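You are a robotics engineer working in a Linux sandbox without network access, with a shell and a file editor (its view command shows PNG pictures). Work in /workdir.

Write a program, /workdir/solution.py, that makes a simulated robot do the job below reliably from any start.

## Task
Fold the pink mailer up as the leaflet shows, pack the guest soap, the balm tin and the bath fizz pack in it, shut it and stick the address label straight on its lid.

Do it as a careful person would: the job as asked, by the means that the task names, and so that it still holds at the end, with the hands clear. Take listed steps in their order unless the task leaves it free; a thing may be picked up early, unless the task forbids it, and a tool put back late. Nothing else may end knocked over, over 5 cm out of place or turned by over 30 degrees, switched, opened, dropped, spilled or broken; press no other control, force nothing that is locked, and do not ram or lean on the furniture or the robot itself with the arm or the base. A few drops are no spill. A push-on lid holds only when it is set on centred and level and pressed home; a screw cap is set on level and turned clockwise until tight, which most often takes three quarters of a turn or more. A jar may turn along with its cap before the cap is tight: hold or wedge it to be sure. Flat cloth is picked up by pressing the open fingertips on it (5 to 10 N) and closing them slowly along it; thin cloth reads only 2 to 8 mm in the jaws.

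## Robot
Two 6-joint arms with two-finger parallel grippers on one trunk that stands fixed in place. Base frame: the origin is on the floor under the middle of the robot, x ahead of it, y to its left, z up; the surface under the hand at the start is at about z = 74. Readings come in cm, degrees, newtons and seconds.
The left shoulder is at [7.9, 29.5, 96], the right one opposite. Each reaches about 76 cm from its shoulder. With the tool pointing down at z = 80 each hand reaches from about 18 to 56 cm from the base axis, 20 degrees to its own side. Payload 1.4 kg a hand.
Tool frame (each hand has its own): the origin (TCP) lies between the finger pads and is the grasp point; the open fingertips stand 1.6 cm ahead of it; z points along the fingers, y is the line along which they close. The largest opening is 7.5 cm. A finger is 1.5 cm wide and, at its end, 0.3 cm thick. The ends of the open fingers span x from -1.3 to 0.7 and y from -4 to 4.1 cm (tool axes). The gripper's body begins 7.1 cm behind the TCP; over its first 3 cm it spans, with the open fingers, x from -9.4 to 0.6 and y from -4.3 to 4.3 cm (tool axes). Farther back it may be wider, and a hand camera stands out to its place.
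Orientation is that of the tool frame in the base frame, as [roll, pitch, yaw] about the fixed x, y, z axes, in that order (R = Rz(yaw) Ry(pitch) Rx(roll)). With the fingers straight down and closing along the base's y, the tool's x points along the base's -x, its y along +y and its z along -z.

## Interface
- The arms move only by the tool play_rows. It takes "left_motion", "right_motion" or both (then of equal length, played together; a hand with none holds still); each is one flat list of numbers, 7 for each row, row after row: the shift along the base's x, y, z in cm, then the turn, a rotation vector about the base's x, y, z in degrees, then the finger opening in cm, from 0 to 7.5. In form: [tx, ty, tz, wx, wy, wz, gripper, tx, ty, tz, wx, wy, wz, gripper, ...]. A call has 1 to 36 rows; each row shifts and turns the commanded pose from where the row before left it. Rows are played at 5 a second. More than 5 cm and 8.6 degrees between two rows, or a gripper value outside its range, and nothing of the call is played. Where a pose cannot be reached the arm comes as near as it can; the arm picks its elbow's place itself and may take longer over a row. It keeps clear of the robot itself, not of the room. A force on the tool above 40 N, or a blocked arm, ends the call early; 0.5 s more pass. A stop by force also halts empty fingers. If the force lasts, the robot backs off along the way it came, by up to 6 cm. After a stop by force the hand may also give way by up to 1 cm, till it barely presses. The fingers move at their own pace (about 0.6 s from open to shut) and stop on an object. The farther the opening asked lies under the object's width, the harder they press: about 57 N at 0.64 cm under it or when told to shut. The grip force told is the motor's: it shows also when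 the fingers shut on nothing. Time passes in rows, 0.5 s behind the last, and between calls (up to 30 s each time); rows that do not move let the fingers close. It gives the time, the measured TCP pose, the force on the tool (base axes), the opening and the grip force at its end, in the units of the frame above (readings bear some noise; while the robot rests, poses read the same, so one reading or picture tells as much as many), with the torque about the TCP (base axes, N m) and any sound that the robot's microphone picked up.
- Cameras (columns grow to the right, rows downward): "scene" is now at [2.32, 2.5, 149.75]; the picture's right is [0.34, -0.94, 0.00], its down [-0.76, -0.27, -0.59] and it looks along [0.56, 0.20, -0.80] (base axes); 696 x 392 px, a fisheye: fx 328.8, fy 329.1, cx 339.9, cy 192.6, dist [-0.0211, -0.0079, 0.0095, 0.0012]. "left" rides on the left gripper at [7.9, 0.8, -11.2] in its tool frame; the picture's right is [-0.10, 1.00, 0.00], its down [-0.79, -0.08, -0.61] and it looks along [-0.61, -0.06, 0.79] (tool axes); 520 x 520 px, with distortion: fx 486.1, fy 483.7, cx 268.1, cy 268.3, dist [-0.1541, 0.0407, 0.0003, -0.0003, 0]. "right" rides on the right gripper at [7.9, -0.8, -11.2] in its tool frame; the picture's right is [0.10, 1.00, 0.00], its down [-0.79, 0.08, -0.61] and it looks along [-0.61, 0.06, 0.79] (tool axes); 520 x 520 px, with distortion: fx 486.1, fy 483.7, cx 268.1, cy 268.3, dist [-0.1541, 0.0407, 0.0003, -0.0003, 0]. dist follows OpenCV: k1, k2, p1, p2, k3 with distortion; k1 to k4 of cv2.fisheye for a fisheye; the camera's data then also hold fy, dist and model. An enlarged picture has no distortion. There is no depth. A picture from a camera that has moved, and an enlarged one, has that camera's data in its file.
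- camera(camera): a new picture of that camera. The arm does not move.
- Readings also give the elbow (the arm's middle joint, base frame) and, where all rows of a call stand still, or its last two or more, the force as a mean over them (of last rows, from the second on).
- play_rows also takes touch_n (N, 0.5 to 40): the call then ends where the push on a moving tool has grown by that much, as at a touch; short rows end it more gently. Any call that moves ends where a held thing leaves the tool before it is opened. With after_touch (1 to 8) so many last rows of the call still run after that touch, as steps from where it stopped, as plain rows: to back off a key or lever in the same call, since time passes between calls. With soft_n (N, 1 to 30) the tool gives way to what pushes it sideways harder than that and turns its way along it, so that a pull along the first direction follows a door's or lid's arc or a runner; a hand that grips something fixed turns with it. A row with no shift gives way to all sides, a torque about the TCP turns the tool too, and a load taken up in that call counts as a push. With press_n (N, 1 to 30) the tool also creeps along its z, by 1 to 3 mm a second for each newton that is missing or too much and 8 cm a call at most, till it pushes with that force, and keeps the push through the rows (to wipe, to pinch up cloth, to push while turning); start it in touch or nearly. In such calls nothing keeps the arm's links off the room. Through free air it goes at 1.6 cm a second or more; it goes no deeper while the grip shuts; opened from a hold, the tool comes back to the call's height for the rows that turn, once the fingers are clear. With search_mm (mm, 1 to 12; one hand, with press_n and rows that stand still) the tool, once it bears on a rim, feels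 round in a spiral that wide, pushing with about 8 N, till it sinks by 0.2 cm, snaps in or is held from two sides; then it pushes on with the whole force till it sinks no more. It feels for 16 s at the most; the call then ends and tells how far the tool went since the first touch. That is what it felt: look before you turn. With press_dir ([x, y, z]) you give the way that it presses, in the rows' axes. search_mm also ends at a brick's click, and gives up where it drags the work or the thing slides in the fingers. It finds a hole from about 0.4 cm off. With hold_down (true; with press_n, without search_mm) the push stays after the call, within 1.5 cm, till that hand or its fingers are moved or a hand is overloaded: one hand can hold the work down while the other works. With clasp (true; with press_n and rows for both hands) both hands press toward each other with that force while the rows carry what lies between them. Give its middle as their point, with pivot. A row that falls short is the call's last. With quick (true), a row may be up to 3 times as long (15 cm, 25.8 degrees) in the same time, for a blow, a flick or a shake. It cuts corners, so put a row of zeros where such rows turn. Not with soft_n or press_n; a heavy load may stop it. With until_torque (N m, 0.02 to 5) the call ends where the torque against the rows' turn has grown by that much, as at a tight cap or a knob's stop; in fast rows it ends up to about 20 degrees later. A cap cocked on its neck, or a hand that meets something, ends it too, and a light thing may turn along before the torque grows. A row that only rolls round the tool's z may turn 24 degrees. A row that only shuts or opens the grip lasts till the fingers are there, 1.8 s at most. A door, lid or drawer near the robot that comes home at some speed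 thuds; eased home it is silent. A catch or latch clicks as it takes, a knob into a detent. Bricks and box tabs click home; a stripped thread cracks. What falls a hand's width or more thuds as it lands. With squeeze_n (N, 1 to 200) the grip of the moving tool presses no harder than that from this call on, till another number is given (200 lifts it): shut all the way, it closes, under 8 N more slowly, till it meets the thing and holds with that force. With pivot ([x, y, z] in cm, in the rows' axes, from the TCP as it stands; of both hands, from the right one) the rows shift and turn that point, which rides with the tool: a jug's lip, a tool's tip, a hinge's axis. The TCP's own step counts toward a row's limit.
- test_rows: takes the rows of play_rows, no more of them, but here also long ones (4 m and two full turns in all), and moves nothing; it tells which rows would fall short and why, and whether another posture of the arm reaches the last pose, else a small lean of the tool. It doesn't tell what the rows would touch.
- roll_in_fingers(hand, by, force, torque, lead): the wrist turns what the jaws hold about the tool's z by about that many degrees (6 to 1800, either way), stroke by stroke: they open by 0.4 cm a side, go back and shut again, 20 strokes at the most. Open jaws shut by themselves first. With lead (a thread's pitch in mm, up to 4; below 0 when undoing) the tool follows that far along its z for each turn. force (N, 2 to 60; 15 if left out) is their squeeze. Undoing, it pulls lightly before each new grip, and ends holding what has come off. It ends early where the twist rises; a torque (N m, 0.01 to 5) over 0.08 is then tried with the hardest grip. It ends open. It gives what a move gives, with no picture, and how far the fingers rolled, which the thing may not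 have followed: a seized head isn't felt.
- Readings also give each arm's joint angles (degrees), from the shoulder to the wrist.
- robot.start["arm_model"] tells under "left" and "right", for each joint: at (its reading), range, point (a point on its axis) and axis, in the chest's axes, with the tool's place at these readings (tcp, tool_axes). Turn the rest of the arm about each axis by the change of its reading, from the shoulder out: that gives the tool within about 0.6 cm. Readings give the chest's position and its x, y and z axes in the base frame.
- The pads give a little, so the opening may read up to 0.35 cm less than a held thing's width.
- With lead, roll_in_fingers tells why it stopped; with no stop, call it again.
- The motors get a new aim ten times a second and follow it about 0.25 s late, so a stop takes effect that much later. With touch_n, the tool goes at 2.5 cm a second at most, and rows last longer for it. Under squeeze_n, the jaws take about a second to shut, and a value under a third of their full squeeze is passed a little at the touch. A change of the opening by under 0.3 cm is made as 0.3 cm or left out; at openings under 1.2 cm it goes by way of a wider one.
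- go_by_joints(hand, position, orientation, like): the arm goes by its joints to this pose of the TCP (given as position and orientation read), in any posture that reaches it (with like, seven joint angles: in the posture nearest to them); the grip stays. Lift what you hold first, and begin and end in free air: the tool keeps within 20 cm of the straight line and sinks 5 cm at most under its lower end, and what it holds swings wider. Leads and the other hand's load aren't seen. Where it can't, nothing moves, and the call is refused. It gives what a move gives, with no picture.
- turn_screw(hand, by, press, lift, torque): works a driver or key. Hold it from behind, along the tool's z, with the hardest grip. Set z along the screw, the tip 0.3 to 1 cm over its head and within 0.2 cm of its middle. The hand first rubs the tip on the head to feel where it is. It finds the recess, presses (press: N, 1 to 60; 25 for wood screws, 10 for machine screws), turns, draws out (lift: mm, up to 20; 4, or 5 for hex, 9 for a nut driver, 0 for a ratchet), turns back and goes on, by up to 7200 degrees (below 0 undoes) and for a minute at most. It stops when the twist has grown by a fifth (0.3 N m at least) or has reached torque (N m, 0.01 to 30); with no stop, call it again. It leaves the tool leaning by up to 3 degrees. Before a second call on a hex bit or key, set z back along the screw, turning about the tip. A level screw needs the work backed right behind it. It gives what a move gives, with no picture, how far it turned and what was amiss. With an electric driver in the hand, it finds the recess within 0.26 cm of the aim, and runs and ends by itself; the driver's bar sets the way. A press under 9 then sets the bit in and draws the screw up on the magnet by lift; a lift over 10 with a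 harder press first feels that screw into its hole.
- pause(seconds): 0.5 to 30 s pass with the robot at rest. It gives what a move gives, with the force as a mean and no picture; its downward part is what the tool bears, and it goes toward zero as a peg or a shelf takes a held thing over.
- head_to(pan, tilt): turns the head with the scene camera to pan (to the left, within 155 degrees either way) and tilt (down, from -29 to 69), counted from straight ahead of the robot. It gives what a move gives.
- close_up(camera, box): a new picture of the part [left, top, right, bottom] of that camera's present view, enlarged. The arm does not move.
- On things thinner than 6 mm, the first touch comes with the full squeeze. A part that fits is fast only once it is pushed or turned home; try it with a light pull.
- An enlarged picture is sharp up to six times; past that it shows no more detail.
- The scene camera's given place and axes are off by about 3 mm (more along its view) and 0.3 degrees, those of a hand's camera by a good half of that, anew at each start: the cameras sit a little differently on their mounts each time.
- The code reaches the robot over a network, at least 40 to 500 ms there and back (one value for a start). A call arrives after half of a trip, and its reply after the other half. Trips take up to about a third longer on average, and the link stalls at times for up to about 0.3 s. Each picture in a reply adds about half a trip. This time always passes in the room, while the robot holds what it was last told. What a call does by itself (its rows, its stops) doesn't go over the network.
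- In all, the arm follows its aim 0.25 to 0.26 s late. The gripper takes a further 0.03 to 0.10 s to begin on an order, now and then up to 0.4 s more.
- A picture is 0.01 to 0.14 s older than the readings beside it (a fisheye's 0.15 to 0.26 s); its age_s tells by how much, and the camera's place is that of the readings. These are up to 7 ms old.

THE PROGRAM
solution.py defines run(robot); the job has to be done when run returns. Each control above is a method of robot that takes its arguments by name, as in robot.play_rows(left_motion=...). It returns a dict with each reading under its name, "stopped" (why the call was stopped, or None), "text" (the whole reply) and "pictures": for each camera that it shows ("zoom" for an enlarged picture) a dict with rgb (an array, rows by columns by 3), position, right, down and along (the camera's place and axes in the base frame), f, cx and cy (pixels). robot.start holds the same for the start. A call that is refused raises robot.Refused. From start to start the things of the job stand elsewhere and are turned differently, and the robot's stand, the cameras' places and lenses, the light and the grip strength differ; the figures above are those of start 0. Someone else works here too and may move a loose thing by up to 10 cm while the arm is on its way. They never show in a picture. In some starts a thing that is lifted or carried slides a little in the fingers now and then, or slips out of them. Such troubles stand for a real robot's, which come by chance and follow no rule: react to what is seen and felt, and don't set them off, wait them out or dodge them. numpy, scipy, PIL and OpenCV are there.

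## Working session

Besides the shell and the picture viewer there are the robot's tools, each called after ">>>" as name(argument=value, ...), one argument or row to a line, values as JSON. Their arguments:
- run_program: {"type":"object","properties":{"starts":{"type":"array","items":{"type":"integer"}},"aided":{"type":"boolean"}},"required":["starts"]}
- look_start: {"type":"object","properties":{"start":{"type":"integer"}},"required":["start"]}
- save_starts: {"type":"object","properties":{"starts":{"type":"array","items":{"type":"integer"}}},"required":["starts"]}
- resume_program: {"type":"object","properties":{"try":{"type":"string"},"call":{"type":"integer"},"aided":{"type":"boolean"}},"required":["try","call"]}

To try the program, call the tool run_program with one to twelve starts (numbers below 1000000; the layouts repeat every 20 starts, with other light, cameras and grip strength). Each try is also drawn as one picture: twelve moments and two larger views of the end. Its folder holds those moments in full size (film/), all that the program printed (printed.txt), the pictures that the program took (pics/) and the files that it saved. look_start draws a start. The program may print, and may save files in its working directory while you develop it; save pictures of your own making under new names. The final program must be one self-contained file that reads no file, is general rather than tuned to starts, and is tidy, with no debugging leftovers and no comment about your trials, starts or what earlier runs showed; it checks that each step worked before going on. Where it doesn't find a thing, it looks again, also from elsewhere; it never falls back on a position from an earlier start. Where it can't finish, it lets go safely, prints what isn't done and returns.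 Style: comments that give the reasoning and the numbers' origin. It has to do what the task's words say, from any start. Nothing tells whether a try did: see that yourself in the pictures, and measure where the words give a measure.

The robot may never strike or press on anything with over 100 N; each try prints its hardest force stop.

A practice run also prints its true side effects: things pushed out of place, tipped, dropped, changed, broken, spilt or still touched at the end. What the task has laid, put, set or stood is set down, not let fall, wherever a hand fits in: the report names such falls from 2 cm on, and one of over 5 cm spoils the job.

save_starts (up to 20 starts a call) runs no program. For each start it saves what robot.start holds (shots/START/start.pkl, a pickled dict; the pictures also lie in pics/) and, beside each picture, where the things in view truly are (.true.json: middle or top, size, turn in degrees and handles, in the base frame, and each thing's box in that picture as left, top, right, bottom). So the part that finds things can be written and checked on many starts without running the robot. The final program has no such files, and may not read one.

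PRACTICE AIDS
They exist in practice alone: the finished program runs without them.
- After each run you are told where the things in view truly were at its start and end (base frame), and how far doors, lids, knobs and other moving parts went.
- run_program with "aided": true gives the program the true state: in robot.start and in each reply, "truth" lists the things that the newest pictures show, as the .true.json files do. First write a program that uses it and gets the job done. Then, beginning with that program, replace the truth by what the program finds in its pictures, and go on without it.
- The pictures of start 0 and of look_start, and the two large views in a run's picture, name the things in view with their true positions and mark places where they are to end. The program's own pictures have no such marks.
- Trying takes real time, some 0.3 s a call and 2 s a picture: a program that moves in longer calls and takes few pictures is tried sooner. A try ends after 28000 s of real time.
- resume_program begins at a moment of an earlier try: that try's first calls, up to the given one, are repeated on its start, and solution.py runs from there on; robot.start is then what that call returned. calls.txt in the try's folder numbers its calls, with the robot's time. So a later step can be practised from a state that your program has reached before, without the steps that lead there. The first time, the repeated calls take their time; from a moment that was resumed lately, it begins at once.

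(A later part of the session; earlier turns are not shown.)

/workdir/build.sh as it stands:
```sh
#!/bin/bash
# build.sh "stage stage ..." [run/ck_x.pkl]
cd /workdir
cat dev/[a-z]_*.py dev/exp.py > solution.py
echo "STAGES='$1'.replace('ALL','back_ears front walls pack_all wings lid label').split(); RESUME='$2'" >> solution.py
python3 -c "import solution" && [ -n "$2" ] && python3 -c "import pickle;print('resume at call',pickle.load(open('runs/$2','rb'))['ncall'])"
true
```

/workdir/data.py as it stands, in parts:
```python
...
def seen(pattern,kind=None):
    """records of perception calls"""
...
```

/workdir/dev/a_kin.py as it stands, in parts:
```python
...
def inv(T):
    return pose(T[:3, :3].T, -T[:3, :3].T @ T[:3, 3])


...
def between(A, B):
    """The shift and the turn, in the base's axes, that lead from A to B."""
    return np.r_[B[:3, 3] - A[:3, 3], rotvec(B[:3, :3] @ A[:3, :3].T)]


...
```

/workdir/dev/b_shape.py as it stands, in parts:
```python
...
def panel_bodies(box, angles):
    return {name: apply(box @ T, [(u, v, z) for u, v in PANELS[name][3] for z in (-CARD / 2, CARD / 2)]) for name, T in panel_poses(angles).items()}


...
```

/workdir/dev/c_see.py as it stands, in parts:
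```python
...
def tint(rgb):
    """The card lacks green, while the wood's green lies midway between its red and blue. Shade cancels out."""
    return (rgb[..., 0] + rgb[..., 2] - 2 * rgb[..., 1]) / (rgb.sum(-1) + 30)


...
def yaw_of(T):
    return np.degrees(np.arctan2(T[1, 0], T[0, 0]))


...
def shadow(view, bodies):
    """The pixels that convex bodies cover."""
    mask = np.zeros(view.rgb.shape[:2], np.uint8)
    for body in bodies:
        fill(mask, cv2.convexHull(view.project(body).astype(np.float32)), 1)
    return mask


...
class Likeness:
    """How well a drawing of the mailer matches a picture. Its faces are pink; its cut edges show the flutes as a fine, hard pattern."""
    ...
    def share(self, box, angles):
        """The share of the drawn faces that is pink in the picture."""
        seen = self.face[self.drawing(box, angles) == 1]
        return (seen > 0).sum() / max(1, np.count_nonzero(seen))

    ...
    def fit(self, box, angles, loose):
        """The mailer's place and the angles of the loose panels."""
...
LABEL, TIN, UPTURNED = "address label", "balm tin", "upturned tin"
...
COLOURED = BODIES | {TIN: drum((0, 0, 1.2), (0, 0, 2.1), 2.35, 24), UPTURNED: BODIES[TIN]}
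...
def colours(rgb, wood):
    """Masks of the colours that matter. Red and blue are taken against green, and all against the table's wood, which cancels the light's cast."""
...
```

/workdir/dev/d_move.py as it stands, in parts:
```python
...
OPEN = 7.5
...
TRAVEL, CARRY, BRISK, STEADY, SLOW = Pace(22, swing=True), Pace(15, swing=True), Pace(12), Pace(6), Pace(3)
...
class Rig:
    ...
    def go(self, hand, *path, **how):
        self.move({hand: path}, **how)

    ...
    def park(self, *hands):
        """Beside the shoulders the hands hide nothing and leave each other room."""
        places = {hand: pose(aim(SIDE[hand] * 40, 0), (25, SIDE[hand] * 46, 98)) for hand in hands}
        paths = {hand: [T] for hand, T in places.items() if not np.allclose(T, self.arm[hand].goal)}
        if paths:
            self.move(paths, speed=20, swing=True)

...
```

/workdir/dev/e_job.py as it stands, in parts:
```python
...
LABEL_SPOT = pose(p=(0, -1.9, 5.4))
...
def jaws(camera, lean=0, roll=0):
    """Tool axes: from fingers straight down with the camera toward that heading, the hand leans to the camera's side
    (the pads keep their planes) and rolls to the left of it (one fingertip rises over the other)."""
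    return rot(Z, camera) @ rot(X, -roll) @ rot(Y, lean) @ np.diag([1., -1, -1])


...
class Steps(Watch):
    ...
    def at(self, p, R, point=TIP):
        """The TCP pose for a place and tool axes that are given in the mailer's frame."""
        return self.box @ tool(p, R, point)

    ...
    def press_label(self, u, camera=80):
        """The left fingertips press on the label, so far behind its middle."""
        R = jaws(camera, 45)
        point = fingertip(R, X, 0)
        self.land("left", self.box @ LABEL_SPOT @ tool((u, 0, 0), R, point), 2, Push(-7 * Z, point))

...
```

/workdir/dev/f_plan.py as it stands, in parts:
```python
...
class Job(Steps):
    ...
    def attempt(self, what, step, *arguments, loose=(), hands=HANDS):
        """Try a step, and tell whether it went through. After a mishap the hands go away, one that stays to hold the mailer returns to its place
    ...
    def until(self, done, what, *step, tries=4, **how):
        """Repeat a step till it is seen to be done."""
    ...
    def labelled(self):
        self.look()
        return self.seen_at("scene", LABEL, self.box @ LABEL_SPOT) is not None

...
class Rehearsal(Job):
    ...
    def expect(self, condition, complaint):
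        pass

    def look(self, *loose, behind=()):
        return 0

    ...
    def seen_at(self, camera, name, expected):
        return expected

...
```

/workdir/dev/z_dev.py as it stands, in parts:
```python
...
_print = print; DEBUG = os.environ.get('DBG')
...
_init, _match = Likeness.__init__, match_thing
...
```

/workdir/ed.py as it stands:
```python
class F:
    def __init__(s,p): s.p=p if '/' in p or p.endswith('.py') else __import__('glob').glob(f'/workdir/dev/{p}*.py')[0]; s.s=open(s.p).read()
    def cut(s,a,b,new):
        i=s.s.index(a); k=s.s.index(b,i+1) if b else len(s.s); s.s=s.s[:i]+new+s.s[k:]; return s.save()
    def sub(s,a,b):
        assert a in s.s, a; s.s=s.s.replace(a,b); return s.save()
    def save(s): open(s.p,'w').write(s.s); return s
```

```bash
cd /workdir && cat > /tmp/e.py <<'E'
from ed import F
F('c_see').sub('''    """Masks of the colours that matter. Red and blue are taken against green, and all against the table's wood, which cancels the light's cast."""
    ratio = np.log((cv2.GaussianBlur(rgb, (0, 0), 1) + 8) / (wood + 8))
    red, blue, light = ratio[..., 0] - ratio[..., 1], ratio[..., 2] - ratio[..., 1], ratio.mean(-1)
''','''    """Masks of the colours that matter. Red and blue are taken against green, and all against the table's wood, which cancels the light's cast.
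    Where a camera overexposes, they are washed out by up to a third, which the gain makes up for."""
    rgb = cv2.GaussianBlur(rgb, (0, 0), 1)
    ratio, gain = np.log((rgb + 8) / (wood + 8)), np.interp(np.minimum(rgb.max(-1), wood[1]), (220, 255), (1, 1.5))
    red, blue, light = gain * (ratio[..., 0] - ratio[..., 1]), gain * (ratio[..., 2] - ratio[..., 1]), ratio.mean(-1)
''').sub('''            "clutter": (grey | (blue < -0.25)) & (light > -0.6) | (blue > 0.33) & (red < 0)}''',
'''            "pale": grey & (light > -0.6),
            "cloth": (blue < -0.25) & (light > -0.6) | (blue > 0.33) & (red < 0)}''')
F('d_watch').sub('''        known = cv2.dilate(shadow(view, self.things.values()), np.ones((17, 17)))
        clutter = (colours(view.rgb, self.wood["scene"])["clutter"] > known).astype(np.uint8)
''','''        masks = colours(view.rgb, self.wood["scene"])
        known, card = (cv2.dilate(shadow(view, bodies.values()), np.ones((17, 17))) for bodies in (self.things, panel_bodies(self.box, self.angles)))
        clutter = ((masks["cloth"] | (masks["pale"] > card)) > known).astype(np.uint8)
''')
F('e_').sub('''        self.label_held = None
        self.press_label(2.5''','''        self.label_held = None
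        self.laid |= {LABEL}
        self.press_label(2.5''')
F('f_').cut('    def labelled(self):','class NoRoom','''    def label_on_lid(self):
        """Where the label lies on the lid, if it does. To a dazzled head it is white on white, so the left camera has the last word."""
        self.look()
        if LABEL not in self.laid:
            return None
        if (place := self.seen_at("scene", LABEL, self.box @ LABEL_SPOT)) is None:
            self.go("left", TRAVEL, (self.at((0, 3, 12), jaws(90)), OPEN), rest=3)
            place = self.seen_at("left", LABEL, self.box @ LABEL_SPOT)
            self.park("left")
        return place

    def label(self):
        self.until(lambda: self.label_on_lid() is not None, "stick the label on", self.move_label, tries=3)
        self.expect(any(self.attempt("press the label on", self.smooth_label) for _ in range(3)), "could not press the label on")
        self.expect((place := self.label_on_lid()) is not None, "the label has come off")
        off = inv(self.box @ LABEL_SPOT) @ place
        self.expect(abs(yaw_of(off)) < 8 and abs(off[0, 3]) < 1.5, "the label does not sit straight on the lid")


''')
E
PYTHONPATH=. python3 /tmp/e.py; grep -n "laid" dev/[a-gz]_*.py; grep -n "labelled" dev/[a-gz]_*.py dev/exp.py dry.py; tail -32 dev/f_plan.py | head -3; sed -n '/def label_on_lid/,/class Rehearsal/p' dev/f_plan.py; cat dev/z_dev.py | head -130
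```

```text
dev/d_move.py:129:        self.clicks, self.rolled, self.laid, self.guise = 0, (), frozenset(), {name: name for name in BODIES}
dev/e_job.py:443:        self.laid -= {name}
dev/e_job.py:467:        self.laid |= {name}
dev/e_job.py:626:        """The head checks how the label sits in the fingers. Its far end is laid down first, and the left hand presses on it while the right lets go
dev/e_job.py:656:        self.laid |= {LABEL}
dev/f_plan.py:122:        """A cloth that lies on the tuck rides along with the blank. So the blank is drawn up by only 4.5 cm at a time, and the cloth is laid back
dev/f_plan.py:274:        return name in self.laid and within(self.box, self.places[name], 4.5, 6)
dev/f_plan.py:342:        if LABEL not in self.laid:
dev/g_run.py:12:        print("The mailer is folded, packed, shut and labelled.")
dry.py:28:    def labelled(self): self.nl=getattr(self,"nl",0)+1; return self.nl>1
                for goal in item if isinstance(item, tuple) else [item]:
                    if isinstance(goal, Push):
                        arm.push = goal.force
    def label_on_lid(self):
        """Where the label lies on the lid, if it does. To a dazzled head it is white on white, so the left camera has the last word."""
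        self.look()
        if LABEL not in self.laid:
            return None
        if (place := self.seen_at("scene", LABEL, self.box @ LABEL_SPOT)) is None:
            self.go("left", TRAVEL, (self.at((0, 3, 12), jaws(90)), OPEN), rest=3)
            place = self.seen_at("left", LABEL, self.box @ LABEL_SPOT)
            self.park("left")
        return place

    def label(self):
        self.until(lambda: self.label_on_lid() is not None, "stick the label on", self.move_label, tries=3)
        self.expect(any(self.attempt("press the label on", self.smooth_label) for _ in range(3)), "could not press the label on")
        self.expect((place := self.label_on_lid()) is not None, "the label has come off")
        off = inv(self.box @ LABEL_SPOT) @ place
        self.expect(abs(yaw_of(off)) < 8 and abs(off[0, 3]) < 1.5, "the label does not sit straight on the lid")


class NoRoom(Exception):
    pass


class Rehearsal(Job):


import pickle, os, time, json, copy
np.set_printoptions(precision=2, suppress=True, linewidth=220)
_print = print; DEBUG = os.environ.get('DBG')
def print(*a):
    with open('log.txt', 'a') as f: _print(*a, file=f)
SHORT = {'front wall': 'F', 'back wall': 'B', 'lid': 'Lid', 'left outer wall': 'Lo', 'left wall top': 'Lt', 'left inner wall': 'Li', 'right outer wall': 'Ro', 'right wall top': 'Rt', 'right inner wall': 'Ri',
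         'left front ear': 'LFe', 'left back ear': 'LBe', 'right front ear': 'RFe', 'right back ear': 'RBe', 'left lid wing': 'Lw', 'right lid wing': 'Rw'}
KNOWN = ('stops so far', 'time', 'left_', 'right_', 'chest', 'head', 'right joints', 'left joints', 'taken')
STUFF=[np.array([(x,y,z) for x,y in((27,-30),(38,-25),(62,-25),(62,-55),(27,-55)) for z in(74,81.5)]), block((28,66),(23,52),(74,77.2))]
gaps=lambda a,b: Fences(b).gaps(a)
def pname(n): return n[12:].replace(' wall', '').replace('lid wing', 'wing').replace(' flap', '')
JOB = [None]
def record(kind, view, **d):
    j = JOB[0]
    if j is None: return
    jpg = cv2.imencode('.jpg', view.rgb.astype(np.uint8)[..., ::-1], [cv2.IMWRITE_JPEG_QUALITY, 96, cv2.IMWRITE_JPEG_SAMPLING_FACTOR, cv2.IMWRITE_JPEG_SAMPLING_FACTOR_444])[1]
    with open('seen.pkl', 'ab') as f: pickle.dump(d | dict(kind=kind, n=j.ncall, stage=j.stage, jpg=jpg, view={k: v for k, v in view.__dict__.items() if k != 'rgb'}, truth=j.truth, box=j.box, angles=dict(j.angles), loose=getattr(j, 'loose', ()), table=j.table, e0=getattr(j, 'e0', None)), f)
_init, _match = Likeness.__init__, match_thing
def _rec_init(self, view, wood, hiding): record('look', view, wood=wood, hiding=hiding); _init(self, view, wood, hiding)
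Likeness.__init__ = _rec_init
def match_thing(view, wood, name, guess, *a, **k):
    r = _match(view, wood, name, guess, *a, **k); record('thing', view, wood=wood, name=name, guess=guess, a=a, k=k, result=r); return r
class Dev(Job):
    ncall = 0; truth = {}; verbose = False; t = 0
    def call(self, name, **kw):
        r = Job.call(self, name, **kw)
        self.last = {k: v for k, v in r.items() if 'gripper' in k} or getattr(self, 'last', {}); self.ncall += 1; self.t = r.get('time', self.t)
        if r.get('truth'): self.truth = self.truth | {t['name']: t | {'at': self.ncall} for t in r['truth']}
        extra = [l for l in r['text'].split('\n') if not l.startswith(KNOWN) and 'of its own' not in l]
        if extra: print('   !!', self.ncall, extra)
        if name in ('close_up', 'camera'):
            with open('truths.jsonl', 'a') as f: f.write(json.dumps([self.ncall, sorted(os.listdir('pics'))[-1], r.get('truth')]) + '\n')
        if name == 'play_rows':
            with open('arms.pkl', 'ab') as f: pickle.dump((self.ncall, {h: dict(a.__dict__) for h, a in self.arm.items()}, getattr(self, 'box', None), {k: v for k, v in self.__dict__.items() if k in ('angles', 'holder', 'rolled', 'places', 'things', 'clicks', 'taken', 'in_hand')}), f)
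            moved = [h for h in HANDS if h + '_motion' in kw]
            if self.verbose == 'own': self.call('camera', camera=moved[0])
            if self.verbose == 'other': self.call('camera', camera=OTHER[moved[0]])
            if self.verbose == 'zoom': self.zoom(apply(self.arm[moved[0]].now, TIP), 12)
            if self.verbose: self.show(moved)
        return r
    worst = {}
    def dev_check(self, hands):
        P = {h: arm_parts(h, a.q, a.grip) for h, a in self.arm.items()}
        def note(k, g):
            if g.min() < self.worst.get(k, (99,))[0]: self.worst[k] = (round(float(g.min()), 1), [int(i) for i in np.unravel_index(g.argmin(), g.shape)], self.ncall + 1)
        note('hands', gaps(P['left'], P['right']))
        C = {h: arm_parts(h, ik(h, hands[h][1] if h in hands else a.sent)[0], a.grip) for h, a in self.arm.items()}
        note('cmd hands', gaps(C['left'], C['right']))
        for h in hands:
            q = self.arm[h].q
            note('cmd trunk', gaps(C[h], TRUNK)[:, 0])
            note('trunk', gaps(P[h], TRUNK)[:, 0]); note('table', np.array([p[:, 2].min() - 74 + 9 * (k < 4) for k, p in enumerate(P[h])]))
            if self.box is not None: note('card', gaps(P[h], list(panel_bodies(self.box, self.angles).values())) + 9 * (np.arange(len(P[h])) < 2)[:, None])
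            note('stuff', gaps(P[h], list(self.things.values()) or TRUNK))
            note('joint', np.minimum(q - LOW, HIGH - q))
    def show(self, hands=(), tag=''):
        s = f'{self.ncall} {tag}'
        for h in hands:
            a = self.arm[h]; Bi = inv(self.box)
            P = TIP + a.push[3:]; p = apply(Bi @ a.now, P)
            s += f' {h[0]}{p.round(1)} e{(p - apply(Bi @ a.goal, P)).round(1)} r{(self.box[:3, :3].T @ between(a.goal, a.now)[3:]).round().astype(int)} f{(self.box[:3, :3].T @ a.load()).round(1)} w{a.width:.1f}/{self.last[h + "_gripper_force"]:.0f}'
        m = self.truth.get('pink mailer'); b = ''
        if m: b += f" box{apply(inv(self.box), m['centre']).round(1)} {m['yaw'] + 90 - yaw_of(self.box):.0f}/{m['tilt']}"
        b += ' ' + ' '.join(f"{SHORT.get(n[12:], n[12:])}{'=' if t.get('at') == self.ncall else '~'}{t['now']:.0f}" for n, t in sorted(self.truth.items()) if abs(t.get('now', 0)) > 2.5)
        t = self.truth.get('address label')
        if t and t['at'] == self.ncall and t['centre'][2] != 81.5: b += f" label{t['centre']} {t['yaw'] + 90}/{t['tilt']} {t['foot_top_z']}"
        for n in GIFTS:
            t = self.truth.get(n); p = t and apply(inv(self.true_box()), t['centre'])
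            if t and t['at'] == self.ncall and (abs(p[1]) < 9 or p[2] > 3) and not self.angles['left wing'] > 9: b += f" {n.split()[1]}{p.round(1)}/{t['tilt']}"
        if tag or b != getattr(self, 'shown', ''): s += b
        self.shown = b
        print(' '.join(s.split()))
    def true_box(self):
        m = self.truth['pink mailer']; return level(*m['centre'][:2], self.table, m['yaw'] + 90)
    def look(self, *loose, **k):
        self.loose = loose; far = Job.look(self, *loose, **k)
        if 'pink mailer' in self.truth:
            e = between(self.true_box(), self.box)[[0, 1, 5]]; self.e0 = getattr(self, 'e0', e)
            bad = [f"{k}:{t['now']:.0f}>{self.angles[k]:.0f}" for n, t in self.truth.items() if (k := pname(n)) in PANELS and t['at'] == self.ncall and abs(t['now'] - self.angles[k]) > (5 if k in loose else 14)]
            if bad or np.linalg.norm((e - self.e0) / (1, 1, 4)) > .55: print('   SEE', self.ncall, (e - self.e0).round(1), *bad)
            self.show(tag='@ ' + sorted(os.listdir('pics'))[-1][:3])
        else: print(self.ncall, '@', sorted(os.listdir('pics'))[-1][:3], f'box{self.box[:2, 3].round(1)} {yaw_of(self.box):.0f}', *(f"{''.join(w[0] for w in k.title().split())}={self.angles[k]:.0f}" for k in PANELS if self.angles[k]))
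        return far
    def seen_at(self, hand, name, expected):
        T = Job.seen_at(self, hand, name, expected); print('   confirm', self.ncall, name.split()[1], T if T is None else between(expected, T)[[0, 1, 2, 5]].round(1)); return T
    def snap(self, tag='', radius=19):
        self.zoom(apply(self.box, (2, 0, 4)), radius); self.show(tag='@' + tag + ' ' + sorted(os.listdir('pics'))[-1][:3])
    def save(self, tag):
        pickle.dump({k: v for k, v in self.__dict__.items() if k not in ('robot', 'arm', 'scene')} | {'_arm': {h: a.__dict__ for h, a in self.arm.items()}, '_scene': self.scene.__dict__}, open(f'ck_{tag}.pkl', 'wb'))
        print(f'== {tag} done: call {self.ncall} t {self.t}'); self.worst.clear()
    def load(self, f):
        d = pickle.load(open(f, 'rb'))
        for h, a in d.pop('_arm').items(): self.arm[h].__dict__.update(a); self.arm[h].push = np.r_[self.arm[h].push, 0, 0, 0][:6]
        self.scene = View.__new__(View); self.scene.__dict__.update(d.pop('_scene'))
        self.__dict__.update(d)
        if hasattr(self.arm['left'], 'give'):
            from types import SimpleNamespace as NS
            c = pickle.load(open('/workdir/cal.pkl', 'rb'))[int(re.search(r'start(\d+)', f)[1])]
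            for a in self.arm.values(): del a.give
            D = self.adjust(c['blank'], NS(**c['above'], view=NS(T=c['above']['T'])), [(self.arm[h], q, w, o, NS(**s)) for h, q, w, o, s in c['sights']]) @ inv(c['blank'])
            self.box = D @ self.box; self.places = {k: D @ T for k, T in self.places.items()}; self.__dict__.pop('e0', 0)
            for h, a in self.arm.items(): a.q = ik(h, a.now)[0]

def run(robot):
    j = JOB[0] = Dev(robot)
    if RESUME: j.load('/workdir/runs/' + RESUME)
    try:
        for st in STAGES:
            name, *args = st.split(':'); j.stage = st
            globals()[name](j, *args) if name.startswith('x_') else getattr(j, name)(*args)
            j.save(st.replace(':', '_'))
    except Exception:
        import traceback; L = traceback.format_exc().splitlines(); print(L[-1], *[l.split()[-1] for l in L if l.startswith('  File')][1:])
        j.snap('fail')
    robot.head_to(pan=150, tilt=0)

VS = {}
def V(value, lo, hi):
    import sys; f = sys._getframe(1)
    return VS.setdefault((f.f_code.co_name, f.f_lineno, f.f_lasti), [value, lo, hi])[0]

def _load(self):
    lag = ik(self.hand, self.sent)[0] - self.q_read - self.bias - self.friction * self.way
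    J = jacobian(self.hand, self.q_read, TIP + self.push[3:])[:3].T
    return np.linalg.lstsq(J / (STIFFNESS * self.friction)[:, None], lag / self.friction, rcond=None)[0]
Arm.load = _load
```

```bash
cd /workdir && sed -i '/def labelled(self): self.nl/d' dry.py && sed -i "s/^        j.snap('fail')/        if j.box is not None: j.snap('fail')/" dev/z_dev.py && ./build.sh "prepare x_v ALL" >/dev/null; cat tlook.py tthing.py; nproc; ls runs/*/seen.pkl | wc -l; python3 dry.py ALL 11 | tail -5
```

```text
exec(open('/workdir/data.py').read())
rng=np.random.default_rng(0); ims=[]
for run in sys.argv[1:]:
    prev=None; E=[]; out=[]; t0=time.time(); fix=None
    for n,v,j,B,ang,fresh in looks(run):
        wood=np.median(j.scene.sample(j.scene.project(np.array([[(x,y,74) for x in range(28,56,2) for y in (-30,-26,26,30)]])))[0],0)
        loose=[k for k in PANELS if abs(ang[k]-(prev or ang)[k])>3]; prior=dict(ang); prior.update({k:ang[k]+rng.normal()*10 for k in loose}); prev=ang
        L=Likeness(v,wood,[p for h,a in j.arm.items() for p in arm_parts(h,a.q_read+a.error(a.q_read),a.width)])
        b,a=L.fit(B@level(*rng.normal(size=2)*2,0,rng.normal()*8),prior,loose)
        e=np.r_[b[:2,3]-B[:2,3],yaw_of(b)-yaw_of(B)]; E.append(e)
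        bad=[f"{k}:{ang[k]:.0f}>{a[k]:.0f}" for k in loose if abs(a[k]-ang[k])>4]
        if bad or np.linalg.norm((e-E[0])/(1,1,4))>.45:
            out.append(f'  {n} {e.round(1)} '+' '.join(bad))
            im=L.view.rgb.copy(); d=L.drawing(b,a); im[cv2.morphologyEx(d,cv2.MORPH_GRADIENT,np.ones((2,2)))>0]=(0,0,255); ims.append(im)
    E=np.array(E); print(run,len(E),'mean',E.mean(0),'sd',E.std(0),f'{(time.time()-t0)/len(E):.1f}s'); [print(o) for o in out]
if ims: sheet(ims[:8],4,340)
exec(open('/workdir/data.py').read())
ims=[]
def draw(v,body):
    im=v.rgb.copy(); im[cv2.morphologyEx(shadow(v,[body]),cv2.MORPH_GRADIENT,np.ones((3,3)))>0]=(255,0,0); ims.append(im)
for run in sys.argv[1:]:
    d='/workdir/runs/'+run; j=Dry(R0); j.load(d+'/ck_survey.pkl')
    recs=[r for r in map(json.loads,open(d+'/truths.jsonl'))]; rec=[r for r in recs if r[0]<=j.ncall][-4:]
    wood=np.median(j.scene.sample(j.scene.project(apply(j.box,OUTLINE+1.5*OUTWARD))[None])[0],0); out=run[4:]; t0=time.time()
    for name,(n,p,_) in zip(list(GIFTS)+[LABEL],rec):
        T=j.places[name]; h=BODIES[name][:,2].max(); c=candidates(j.scene,wood,name,T[2,3]+.7*h)
        v=load_view(d+'/pics/'+p); v.T=v.T@j.scene_mount
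        k=np.argsort([apart(level(*T[:3,3],0),x) for x in c]); out+=f' #{k[0]}' if len(k) and k[0] else ''; c=[c[i] for i in k]
        if not c: out+=' | NONE'; continue
        P,share=match_thing(v,wood,name,raised(c[0],-.7*h),(0,60,120))
        out+=f' | {len(c)} {np.linalg.norm(c[0][:2,3]-T[:2,3]):.1f} {(P-T)[:2,3].round(1)} {(yaw_of(P)-yaw_of(T)+90)%(360 if name==LABEL else 180)-90:.0f} {share:.2f}'
    print(' '.join(out.split()),f'{time.time()-t0:.0f}s')
    for name,(n,p,_) in zip(GIFTS,[r for r in recs if r[0]>j.ncall and 'left' in r[1]]):
        with open(d+'/arms.pkl','rb') as f:
            while (a:=pickle.load(f))[0]<n: j.arm['left'].__dict__.update(a[1]['left'])
        arm=j.arm['left']; v=load_view(d+'/pics/'+p); v.T=arm.now@inv(arm.read)@v.T@arm.mount; T=j.places[name]
        P,share=match_thing(v,wood*.85,name,T,rise=.3,hiding=arm_parts('left',arm.q_read+arm.error(arm.q_read),arm.width)[:4]); print('  ',name,between(T,P).round(1),round(share,2)); draw(v,apply(P,COLOURED[name]))
if ims: sheet(ims[:6],3,330)
2
76
   walls t=342 hands=0.4[4, 6]@104 cmd hands=1.7[11, 11]@126 cmd trunk=1.9[9]@127 card=-3.5[3, 13]@128
   pack_all t=423 card=-0.9[2, 13]@155 stuff=0.5[0, 3]@159
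   wings t=525 hands=2.4[6, 11]@192 cmd trunk=0.7[9]@187 card=-2.0[5, 3]@188
   lid t=577 card=-0.5[2, 3]@230 joint=9.8[3]@229
   label t=643 cmd hands=1.2[3, 1]@246 card=0.2[2, 3]@246 stuff=0.9[1, 0]@240
```

```bash
cd /workdir && cat > regress.py <<'E'
"""old vs new perception on the records of the brighter runs: regress.py PATTERN"""
exec(open('/workdir/data.py').read())
new_pink=pinkness
old_pink=lambda rgb,wood:(tint(rgb)-tint(wood))/0.1
n=0; E={}
for d in seen(sys.argv[1]):
    if d.wood[1]<float(sys.argv[2]): continue
    if d.kind=='thing':
        if d.name not in COLOURED: continue
        P,s=_match(d.view,d.wood,d.name,d.guess,*d.a,**d.k); P0,s0=d.result; n+=1
        if abs(s-s0)>.12 or np.linalg.norm((P-P0)[:3,3])>.3: _print(d.run,d.n,d.name,round(d.wood[1]),round(s0,2),round(s,2),between(P0,P).round(1))
    elif hasattr(d,'tbox') and d.n%3==0:
        for k,f in enumerate((old_pink,new_pink)):
            pinkness=f; L=Likeness(d.view,d.wood,d.hiding); b,a=L.fit(d.box,d.angles,d.loose)
            e=between(d.tbox,b)[[0,1,5]]-(d.e0 if d.e0 is not None else 0)
            E.setdefault((d.run,round(d.wood[1])),[[],[]])[k].append([np.linalg.norm(e/(1,1,4)),max([abs(a[x]-d.tang[x]) for x in d.loose]+[0]),L.share(b,a)])
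_print(n,'things')
for r,(a,b) in E.items(): _print(r,len(a),'old',np.mean(a,0).round(2),np.max(a,0)[:2].round(1),'new',np.mean(b,0).round(2),np.max(b,0)[:2].round(1))
E
timeout 560 python3 regress.py '1[123]*' 205
```

```text
0 things
```

```bash
cd /workdir && ls -la runs/13[34]*/seen.pkl | head -5; cat > /tmp/w.py <<'E'
exec(open('/workdir/data.py').read())
W={}
for d in seen('1[23]*'): W.setdefault(d.run,set()).add(round(float(d.wood[1])))
_print(W)
E
python3 /tmp/w.py | cut -c1-1500
```

```text
-rw-r--r-- 1 agent agent 13076492 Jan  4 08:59 runs/133_start50/seen.pkl
-rw-r--r-- 1 agent agent 10898553 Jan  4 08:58 runs/133_start55/seen.pkl
-rw-r--r-- 1 agent agent 14207490 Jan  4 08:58 runs/133_start56/seen.pkl
-rw-r--r-- 1 agent agent 11721673 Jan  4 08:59 runs/133_start57/seen.pkl
-rw-r--r-- 1 agent agent 12688385 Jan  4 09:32 runs/134_start60/seen.pkl
{'120_start21': {171, 173}, '120_start22': {167}, '120_start23': {190, 175}, '120_start25': {203, 164}, '120_start31': {192, 163}, '120_start33': {163, 191}, '120_start35': {176, 165}, '120_start37': {184, 178}, '120_start38': {171, 175}, '120_start39': {163, 174}, '121_start22': {167}, '122_start22': {167}, '123_start22': {167}, '129_start31': {192, 163}, '130_start31': {163}, '131_start31': {192, 163}, '133_start50': {169, 138}, '133_start55': {169, 159}, '133_start56': {176, 198}, '133_start57': {152, 192}, '134_start60': {178, 198}, '134_start61': {197, 181}, '134_start63': {165, 181}, '134_start64': {203, 159}, '134_start65': {166, 183}, '134_start66': {164, 199}, '134_start67': {184, 165}, '134_start68': {149, 157}, '134_start69': {192, 157}, '134_start72': {168, 162}, '134_start74': {188, 175}}
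```

>>> run_program(
  starts=[62,231,237,246],
  aided=true,
)

```text
start 62: the program ran to its end; ended at 226 s after 171 calls; force stops 0; side effects: none; picture: runs/140_start62/film.png
truly, at the start (base frame, cm): pink mailer middle [45.6, -5.5, 74.2], turned -87.0 degrees; guest soap middle [43.8, 33.9, 75.9], turned -94.0 degrees; pink mailer inside top [46.0, -5.5, 74.3], turned -87.0 degrees; balm tin middle [51.6, 33.3, 75.8], turned -94.0 degrees; bath fizz pack middle [59.4, 32.7, 76.0], turned -94.0 degrees; address label middle [48.0, -34.3, 81.5], turned -65.0 degrees; pink mailer front wall middle [37.3, -6.0, 74.2], turned to 0.1 degrees (shut 90.0, open 0.0); pink mailer right front ear middle [38.1, -16.9, 74.2], turned to 0.0 degrees (shut 90.0, open 0.0); pink mailer left front ear middle [36.8, 5.0, 74.2], turned to 0.3 degrees (shut 90.0, open 0.0); pink mailer right outer wall middle [46.3, -17.0, 74.2], turned to 0.0 degrees (shut 90.0, open 0.0); pink mailer left outer wall middle [44.9, 6.0, 74.2], turned to -0.0 degrees (shut 90.0, open 0.0); pink mailer right wall top middle [46.5, -20.0, 74.2], turned to -0.0 degrees (shut 90.0, open 0.0); pink mailer left wall top middle [44.7, 9.0, 74.2], turned to -0.0 degrees (shut 90.0, open 0.0); pink mailer right inner wall middle [46.6, -22.9, 74.2], turned to -0.0 degrees (shut 90.0, open 0.0); pink mailer back wall middle [53.9, -5.0, 74.2], turned to 0.3 degrees (shut 90.0, open 0.0); pink mailer left inner wall middle [44.6, 11.9, 74.2], turned to -0.0 degrees (shut 90.0, open 0.0)
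truly, at the end (base frame, cm): pink mailer middle [45.6, -5.5, 74.2], turned -87.0 degrees; pink mailer inside top [46.0, -5.5, 74.3], turned -87.0 degrees; address label middle [48.0, -34.3, 81.5], turned -65.0 degrees; label feeder middle [51.4, -32.7, 77.7], turned -65.0 degrees; pink mailer right inner wall middle [46.6, -22.9, 74.2], turned to -0.0 degrees (shut 90.0, open 0.0); pink mailer right front ear middle [38.1, -16.9, 74.2], turned to 0.0 degrees (shut 90.0, open 0.0); pink mailer right wall top middle [46.5, -20.0, 74.2], turned to -0.0 degrees (shut 90.0, open 0.0); pink mailer right outer wall middle [46.3, -17.0, 74.2], turned to 0.0 degrees (shut 90.0, open 0.0)
truly, parts that move: pink mailer front wall turns from 90 (shut) to 0 (open) degrees: 0.1 at the start, 0.1 to 0.1 on the way, 0.1 at the end; pink mailer right front ear turns from 90 (shut) to 0 (open) degrees: 0 at the start, 0 to 0 on the way, 0 at the end; pink mailer left front ear turns from 90 (shut) to 0 (open) degrees: 0.3 at the start, 0.3 to 0.3 on the way, 0.3 at the end; pink mailer right outer wall turns from 90 (shut) to 0 (open) degrees: 0 at the start, 0 to 0 on the way, 0 at the end; pink mailer left outer wall turns from 90 (shut) to 0 (open) degrees: -0 at the start, -0 to -0 on the way, -0 at the end; pink mailer right wall top turns from 90 (shut) to 0 (open) degrees: -0 at the start, -0 to -0 on the way, -0 at the end; pink mailer left wall top turns from 90 (shut) to 0 (open) degrees: -0 at the start, -0 to -0 on the way, -0 at the end; pink mailer right inner wall turns from 90 (shut) to 0 (open) degrees: -0 at the start, -0 to -0 on the way, -0 at the end

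start 231: the program ran to its end; ended at 845 s after 382 calls; force stops 0; side effects: none; picture: runs/140_start231/film.png
truly, at the start (base frame, cm): pink mailer middle [33.3, 1.5, 74.1], turned -95.0 degrees; guest soap middle [45.3, 34.4, 75.9], turned -127.0 degrees; pink mailer inside top [33.7, 1.5, 74.3], turned -95.0 degrees; balm tin middle [51.6, 29.7, 75.8], turned -127.0 degrees; bath fizz pack middle [57.8, 25.0, 76.0], turned -127.0 degrees; pink mailer right front ear middle [24.2, -8.7, 74.1], turned to -0.0 degrees (shut 90.0, open 0.0); pink mailer right outer wall middle [32.3, -9.9, 74.1], turned to -0.0 degrees (shut 90.0, open 0.0); pink mailer front wall middle [25.1, 2.2, 74.1], turned to -0.0 degrees (shut 90.0, open 0.0); pink mailer right wall top middle [32.1, -12.9, 74.1], turned to 0.0 degrees (shut 90.0, open 0.0); pink mailer right inner wall middle [31.8, -15.8, 74.1], turned to 0.0 degrees (shut 90.0, open 0.0); pink mailer right back ear middle [40.5, -10.1, 74.1], turned to 0.0 degrees (shut 90.0, open 0.0); pink mailer back wall middle [41.6, 0.8, 74.1], turned to -0.0 degrees (shut 90.0, open 0.0); pink mailer left front ear middle [26.2, 13.2, 74.1], turned to -0.0 degrees (shut 90.0, open 0.0); pink mailer left outer wall middle [34.4, 13.0, 74.1], turned to -0.0 degrees (shut 90.0, open 0.0); pink mailer right lid wing middle [49.0, -9.5, 74.1], turned to 0.0 degrees (shut 90.0, open 0.0); pink mailer left wall top middle [34.6, 15.9, 74.1], turned to 0.0 degrees (shut 90.0, open 0.0)
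truly, at the end (base frame, cm): pink mailer middle [47.7, 2.8, 74.1], turned -89.0 degrees; address label middle [47.5, 0.3, 79.4], turned -90.0 degrees; label feeder middle [54.4, -42.2, 77.7], turned -78.0 degrees; pink mailer left front ear middle [44.4, 11.3, 76.7], turned to 89.5 degrees (shut 90.0, open 0.0); pink mailer left wall top middle [47.6, 11.3, 79.5], turned to 80.2 degrees (shut 90.0, open 0.0)
truly, parts that move: pink mailer right front ear turns from 90 (shut) to 0 (open) degrees: -0 at the start, -33.2 to 168.4 on the way, 89.5 at the end; pink mailer right outer wall turns from 90 (shut) to 0 (open) degrees: -0 at the start, -0.2 to 90.5 on the way, 89.5 at the end; pink mailer front wall turns from 90 (shut) to 0 (open) degrees: -0 at the start, -0 to 148 on the way, 89.1 at the end; pink mailer right wall top turns from 90 (shut) to 0 (open) degrees: 0 at the start, 0 to 99.2 on the way, 82.3 at the end; pink mailer right inner wall turns from 90 (shut) to 0 (open) degrees: 0 at the start, 0 to 109.2 on the way, 96.8 at the end; pink mailer right back ear turns from 90 (shut) to 0 (open) degrees: 0 at the start, 0 to 169.4 on the way, 89.5 at the end; pink mailer back wall turns from 90 (shut) to 0 (open) degrees: -0 at the start, -0 to 91.4 on the way, 91.3 at the end; pink mailer left front ear turns from 90 (shut) to 0 (open) degrees: -0 at the start, -33.2 to 166.8 on the way, 89.5 at the end

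start 237: the program ran to its end; ended at 904 s after 394 calls; force stops 0; side effects: none; picture: runs/140_start237/film.png
truly, at the start (base frame, cm): pink mailer middle [35.5, -3.0, 74.1], turned -102.0 degrees; guest soap middle [37.2, 29.3, 75.9], turned -81.0 degrees; pink mailer inside top [35.8, -3.1, 74.3], turned -102.0 degrees; balm tin middle [44.9, 30.6, 75.8], turned -81.0 degrees; bath fizz pack middle [52.6, 31.9, 76.0], turned -81.0 degrees; address label middle [41.2, -44.2, 81.5], turned -120.0 degrees; pink mailer right outer wall middle [33.1, -14.3, 74.1], turned to -0.0 degrees (shut 90.0, open 0.0); pink mailer right front ear middle [25.2, -12.1, 74.1], turned to -0.0 degrees (shut 90.0, open 0.0); pink mailer front wall middle [27.4, -1.3, 74.1], turned to 0.0 degrees (shut 90.0, open 0.0); pink mailer right wall top middle [32.5, -17.2, 74.1], turned to 0.0 degrees (shut 90.0, open 0.0); pink mailer right back ear middle [41.2, -15.4, 74.1], turned to 0.0 degrees (shut 90.0, open 0.0); pink mailer back wall middle [43.6, -4.7, 74.1], turned to -0.0 degrees (shut 90.0, open 0.0); pink mailer right inner wall middle [31.9, -20.1, 74.1], turned to 0.0 degrees (shut 90.0, open 0.0); pink mailer left inner wall middle [39.0, 14.0, 74.1], turned to 0.0 degrees (shut 90.0, open 0.0); pink mailer left wall top middle [38.4, 11.2, 74.1], turned to 0.0 degrees (shut 90.0, open 0.0); pink mailer left front ear middle [29.7, 9.4, 74.1], turned to -0.0 degrees (shut 90.0, open 0.0)
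truly, at the end (base frame, cm): pink mailer middle [48.2, 2.8, 74.1], turned -86.0 degrees; address label middle [48.5, 0.8, 79.4], turned -85.0 degrees; label feeder middle [44.5, -46.1, 77.7], turned -119.0 degrees; pink mailer left front ear middle [44.4, 11.1, 76.7], turned to 89.5 degrees (shut 90.0, open 0.0); pink mailer left wall top middle [47.6, 11.3, 79.5], turned to 80.8 degrees (shut 90.0, open 0.0)
truly, parts that move: pink mailer right outer wall turns from 90 (shut) to 0 (open) degrees: -0 at the start, -1.3 to 90.5 on the way, 89.5 at the end; pink mailer right front ear turns from 90 (shut) to 0 (open) degrees: -0 at the start, -27.1 to 169.7 on the way, 89.5 at the end; pink mailer front wall turns from 90 (shut) to 0 (open) degrees: 0 at the start, 0 to 146 on the way, 89.1 at the end; pink mailer right wall top turns from 90 (shut) to 0 (open) degrees: 0 at the start, -0.3 to 98.5 on the way, 82 at the end; pink mailer right back ear turns from 90 (shut) to 0 (open) degrees: 0 at the start, 0 to 163.9 on the way, 89.5 at the end; pink mailer back wall turns from 90 (shut) to 0 (open) degrees: -0 at the start, -0 to 91.4 on the way, 91.3 at the end; pink mailer right inner wall turns from 90 (shut) to 0 (open) degrees: 0 at the start, -0.1 to 100.3 on the way, 97.2 at the end; pink mailer left inner wall turns from 90 (shut) to 0 (open) degrees: 0 at the start, -0.1 to 104.9 on the way, 98.3 at the end

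start 246: the program ran to its end; ended at 744 s after 357 calls; force stops 0; side effects: none; picture: runs/140_start246/film.png
truly, at the start (base frame, cm): pink mailer middle [23.5, 8.1, 74.1], turned -57.0 degrees; guest soap middle [22.4, 47.4, 75.9], turned -150.0 degrees; pink mailer inside top [23.8, 8.3, 74.3], turned -57.0 degrees; balm tin middle [26.3, 40.7, 75.8], turned -150.0 degrees; bath fizz pack middle [30.3, 34.0, 76.0], turned -150.0 degrees; address label middle [23.6, -27.4, 81.5], turned -115.0 degrees; pink mailer right outer wall middle [29.8, -1.6, 74.1], turned to -0.0 degrees (shut 90.0, open 0.0); pink mailer right wall top middle [31.4, -4.1, 74.1], turned to 0.0 degrees (shut 90.0, open 0.0); pink mailer right front ear middle [22.6, -5.6, 74.1], turned to -0.0 degrees (shut 90.0, open 0.0); pink mailer right back ear middle [36.3, 3.3, 74.1], turned to 0.0 degrees (shut 90.0, open 0.0); pink mailer right inner wall middle [33.0, -6.6, 74.1], turned to 0.0 degrees (shut 90.0, open 0.0); pink mailer front wall middle [16.6, 3.5, 74.1], turned to 0.0 degrees (shut 90.0, open 0.0); pink mailer back wall middle [30.5, 12.6, 74.1], turned to -0.0 degrees (shut 90.0, open 0.0); pink mailer right lid wing middle [42.6, 9.0, 74.1], turned to 0.0 degrees (shut 90.0, open 0.0); pink mailer lid middle [37.3, 17.0, 74.1], turned to -0.0 degrees (shut 90.0, open 0.0); pink mailer left outer wall middle [17.2, 17.7, 74.1], turned to -0.0 degrees (shut 90.0, open 0.0)
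truly, at the end (base frame, cm): pink mailer middle [40.7, -4.5, 74.1], turned -92.0 degrees; guest soap middle [43.8, -6.5, 75.4], turned 88.0 degrees; pink mailer inside top [41.1, -4.5, 74.3], turned -92.0 degrees; bath fizz pack middle [42.1, -0.6, 75.5], turned 178.0 degrees; label feeder middle [27.0, -29.0, 77.7], turned -115.0 degrees; mailer leaflet middle [59.9, 34.4, 87.3], turned -75.0 degrees; pink mailer right lid wing middle [46.3, -14.3, 85.1], turned to -0.3 degrees (shut 90.0, open 0.0); pink mailer right wall top middle [40.5, -13.0, 79.5], turned to 81.1 degrees (shut 90.0, open 0.0); pink mailer right front ear middle [37.2, -12.9, 76.7], turned to 89.5 degrees (shut 90.0, open 0.0); pink mailer right outer wall middle [40.4, -13.4, 76.8], turned to 89.5 degrees (shut 90.0, open 0.0); pink mailer right inner wall middle [40.5, -12.6, 77.0], turned to 98.0 degrees (shut 90.0, open 0.0); folded blue t-shirt middle [61.7, -37.5, 77.1], turned -89.0 degrees
truly, parts that move: pink mailer right outer wall turns from 90 (shut) to 0 (open) degrees: -0 at the start, -0.6 to 90.5 on the way, 89.5 at the end; pink mailer right wall top turns from 90 (shut) to 0 (open) degrees: 0 at the start, -0.2 to 99.5 on the way, 81.1 at the end; pink mailer right front ear turns from 90 (shut) to 0 (open) degrees: -0 at the start, -27.9 to 171.8 on the way, 89.5 at the end; pink mailer right back ear turns from 90 (shut) to 0 (open) degrees: 0 at the start, 0 to 172 on the way, 89.5 at the end; pink mailer right inner wall turns from 90 (shut) to 0 (open) degrees: 0 at the start, 0 to 107.2 on the way, 98 at the end; pink mailer front wall turns from 90 (shut) to 0 (open) degrees: 0 at the start, 0 to 146.7 on the way, 89.2 at the end; pink mailer back wall turns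 from 90 (shut) to 0 (open) degrees: -0 at the start, -0 to 89.5 on the way, 89.2 at the end; pink mailer right lid wing turns from 90 (shut) to 0 (open) degrees: 0 at the start, -0.3 to 0 on the way, -0.3 at the end
```

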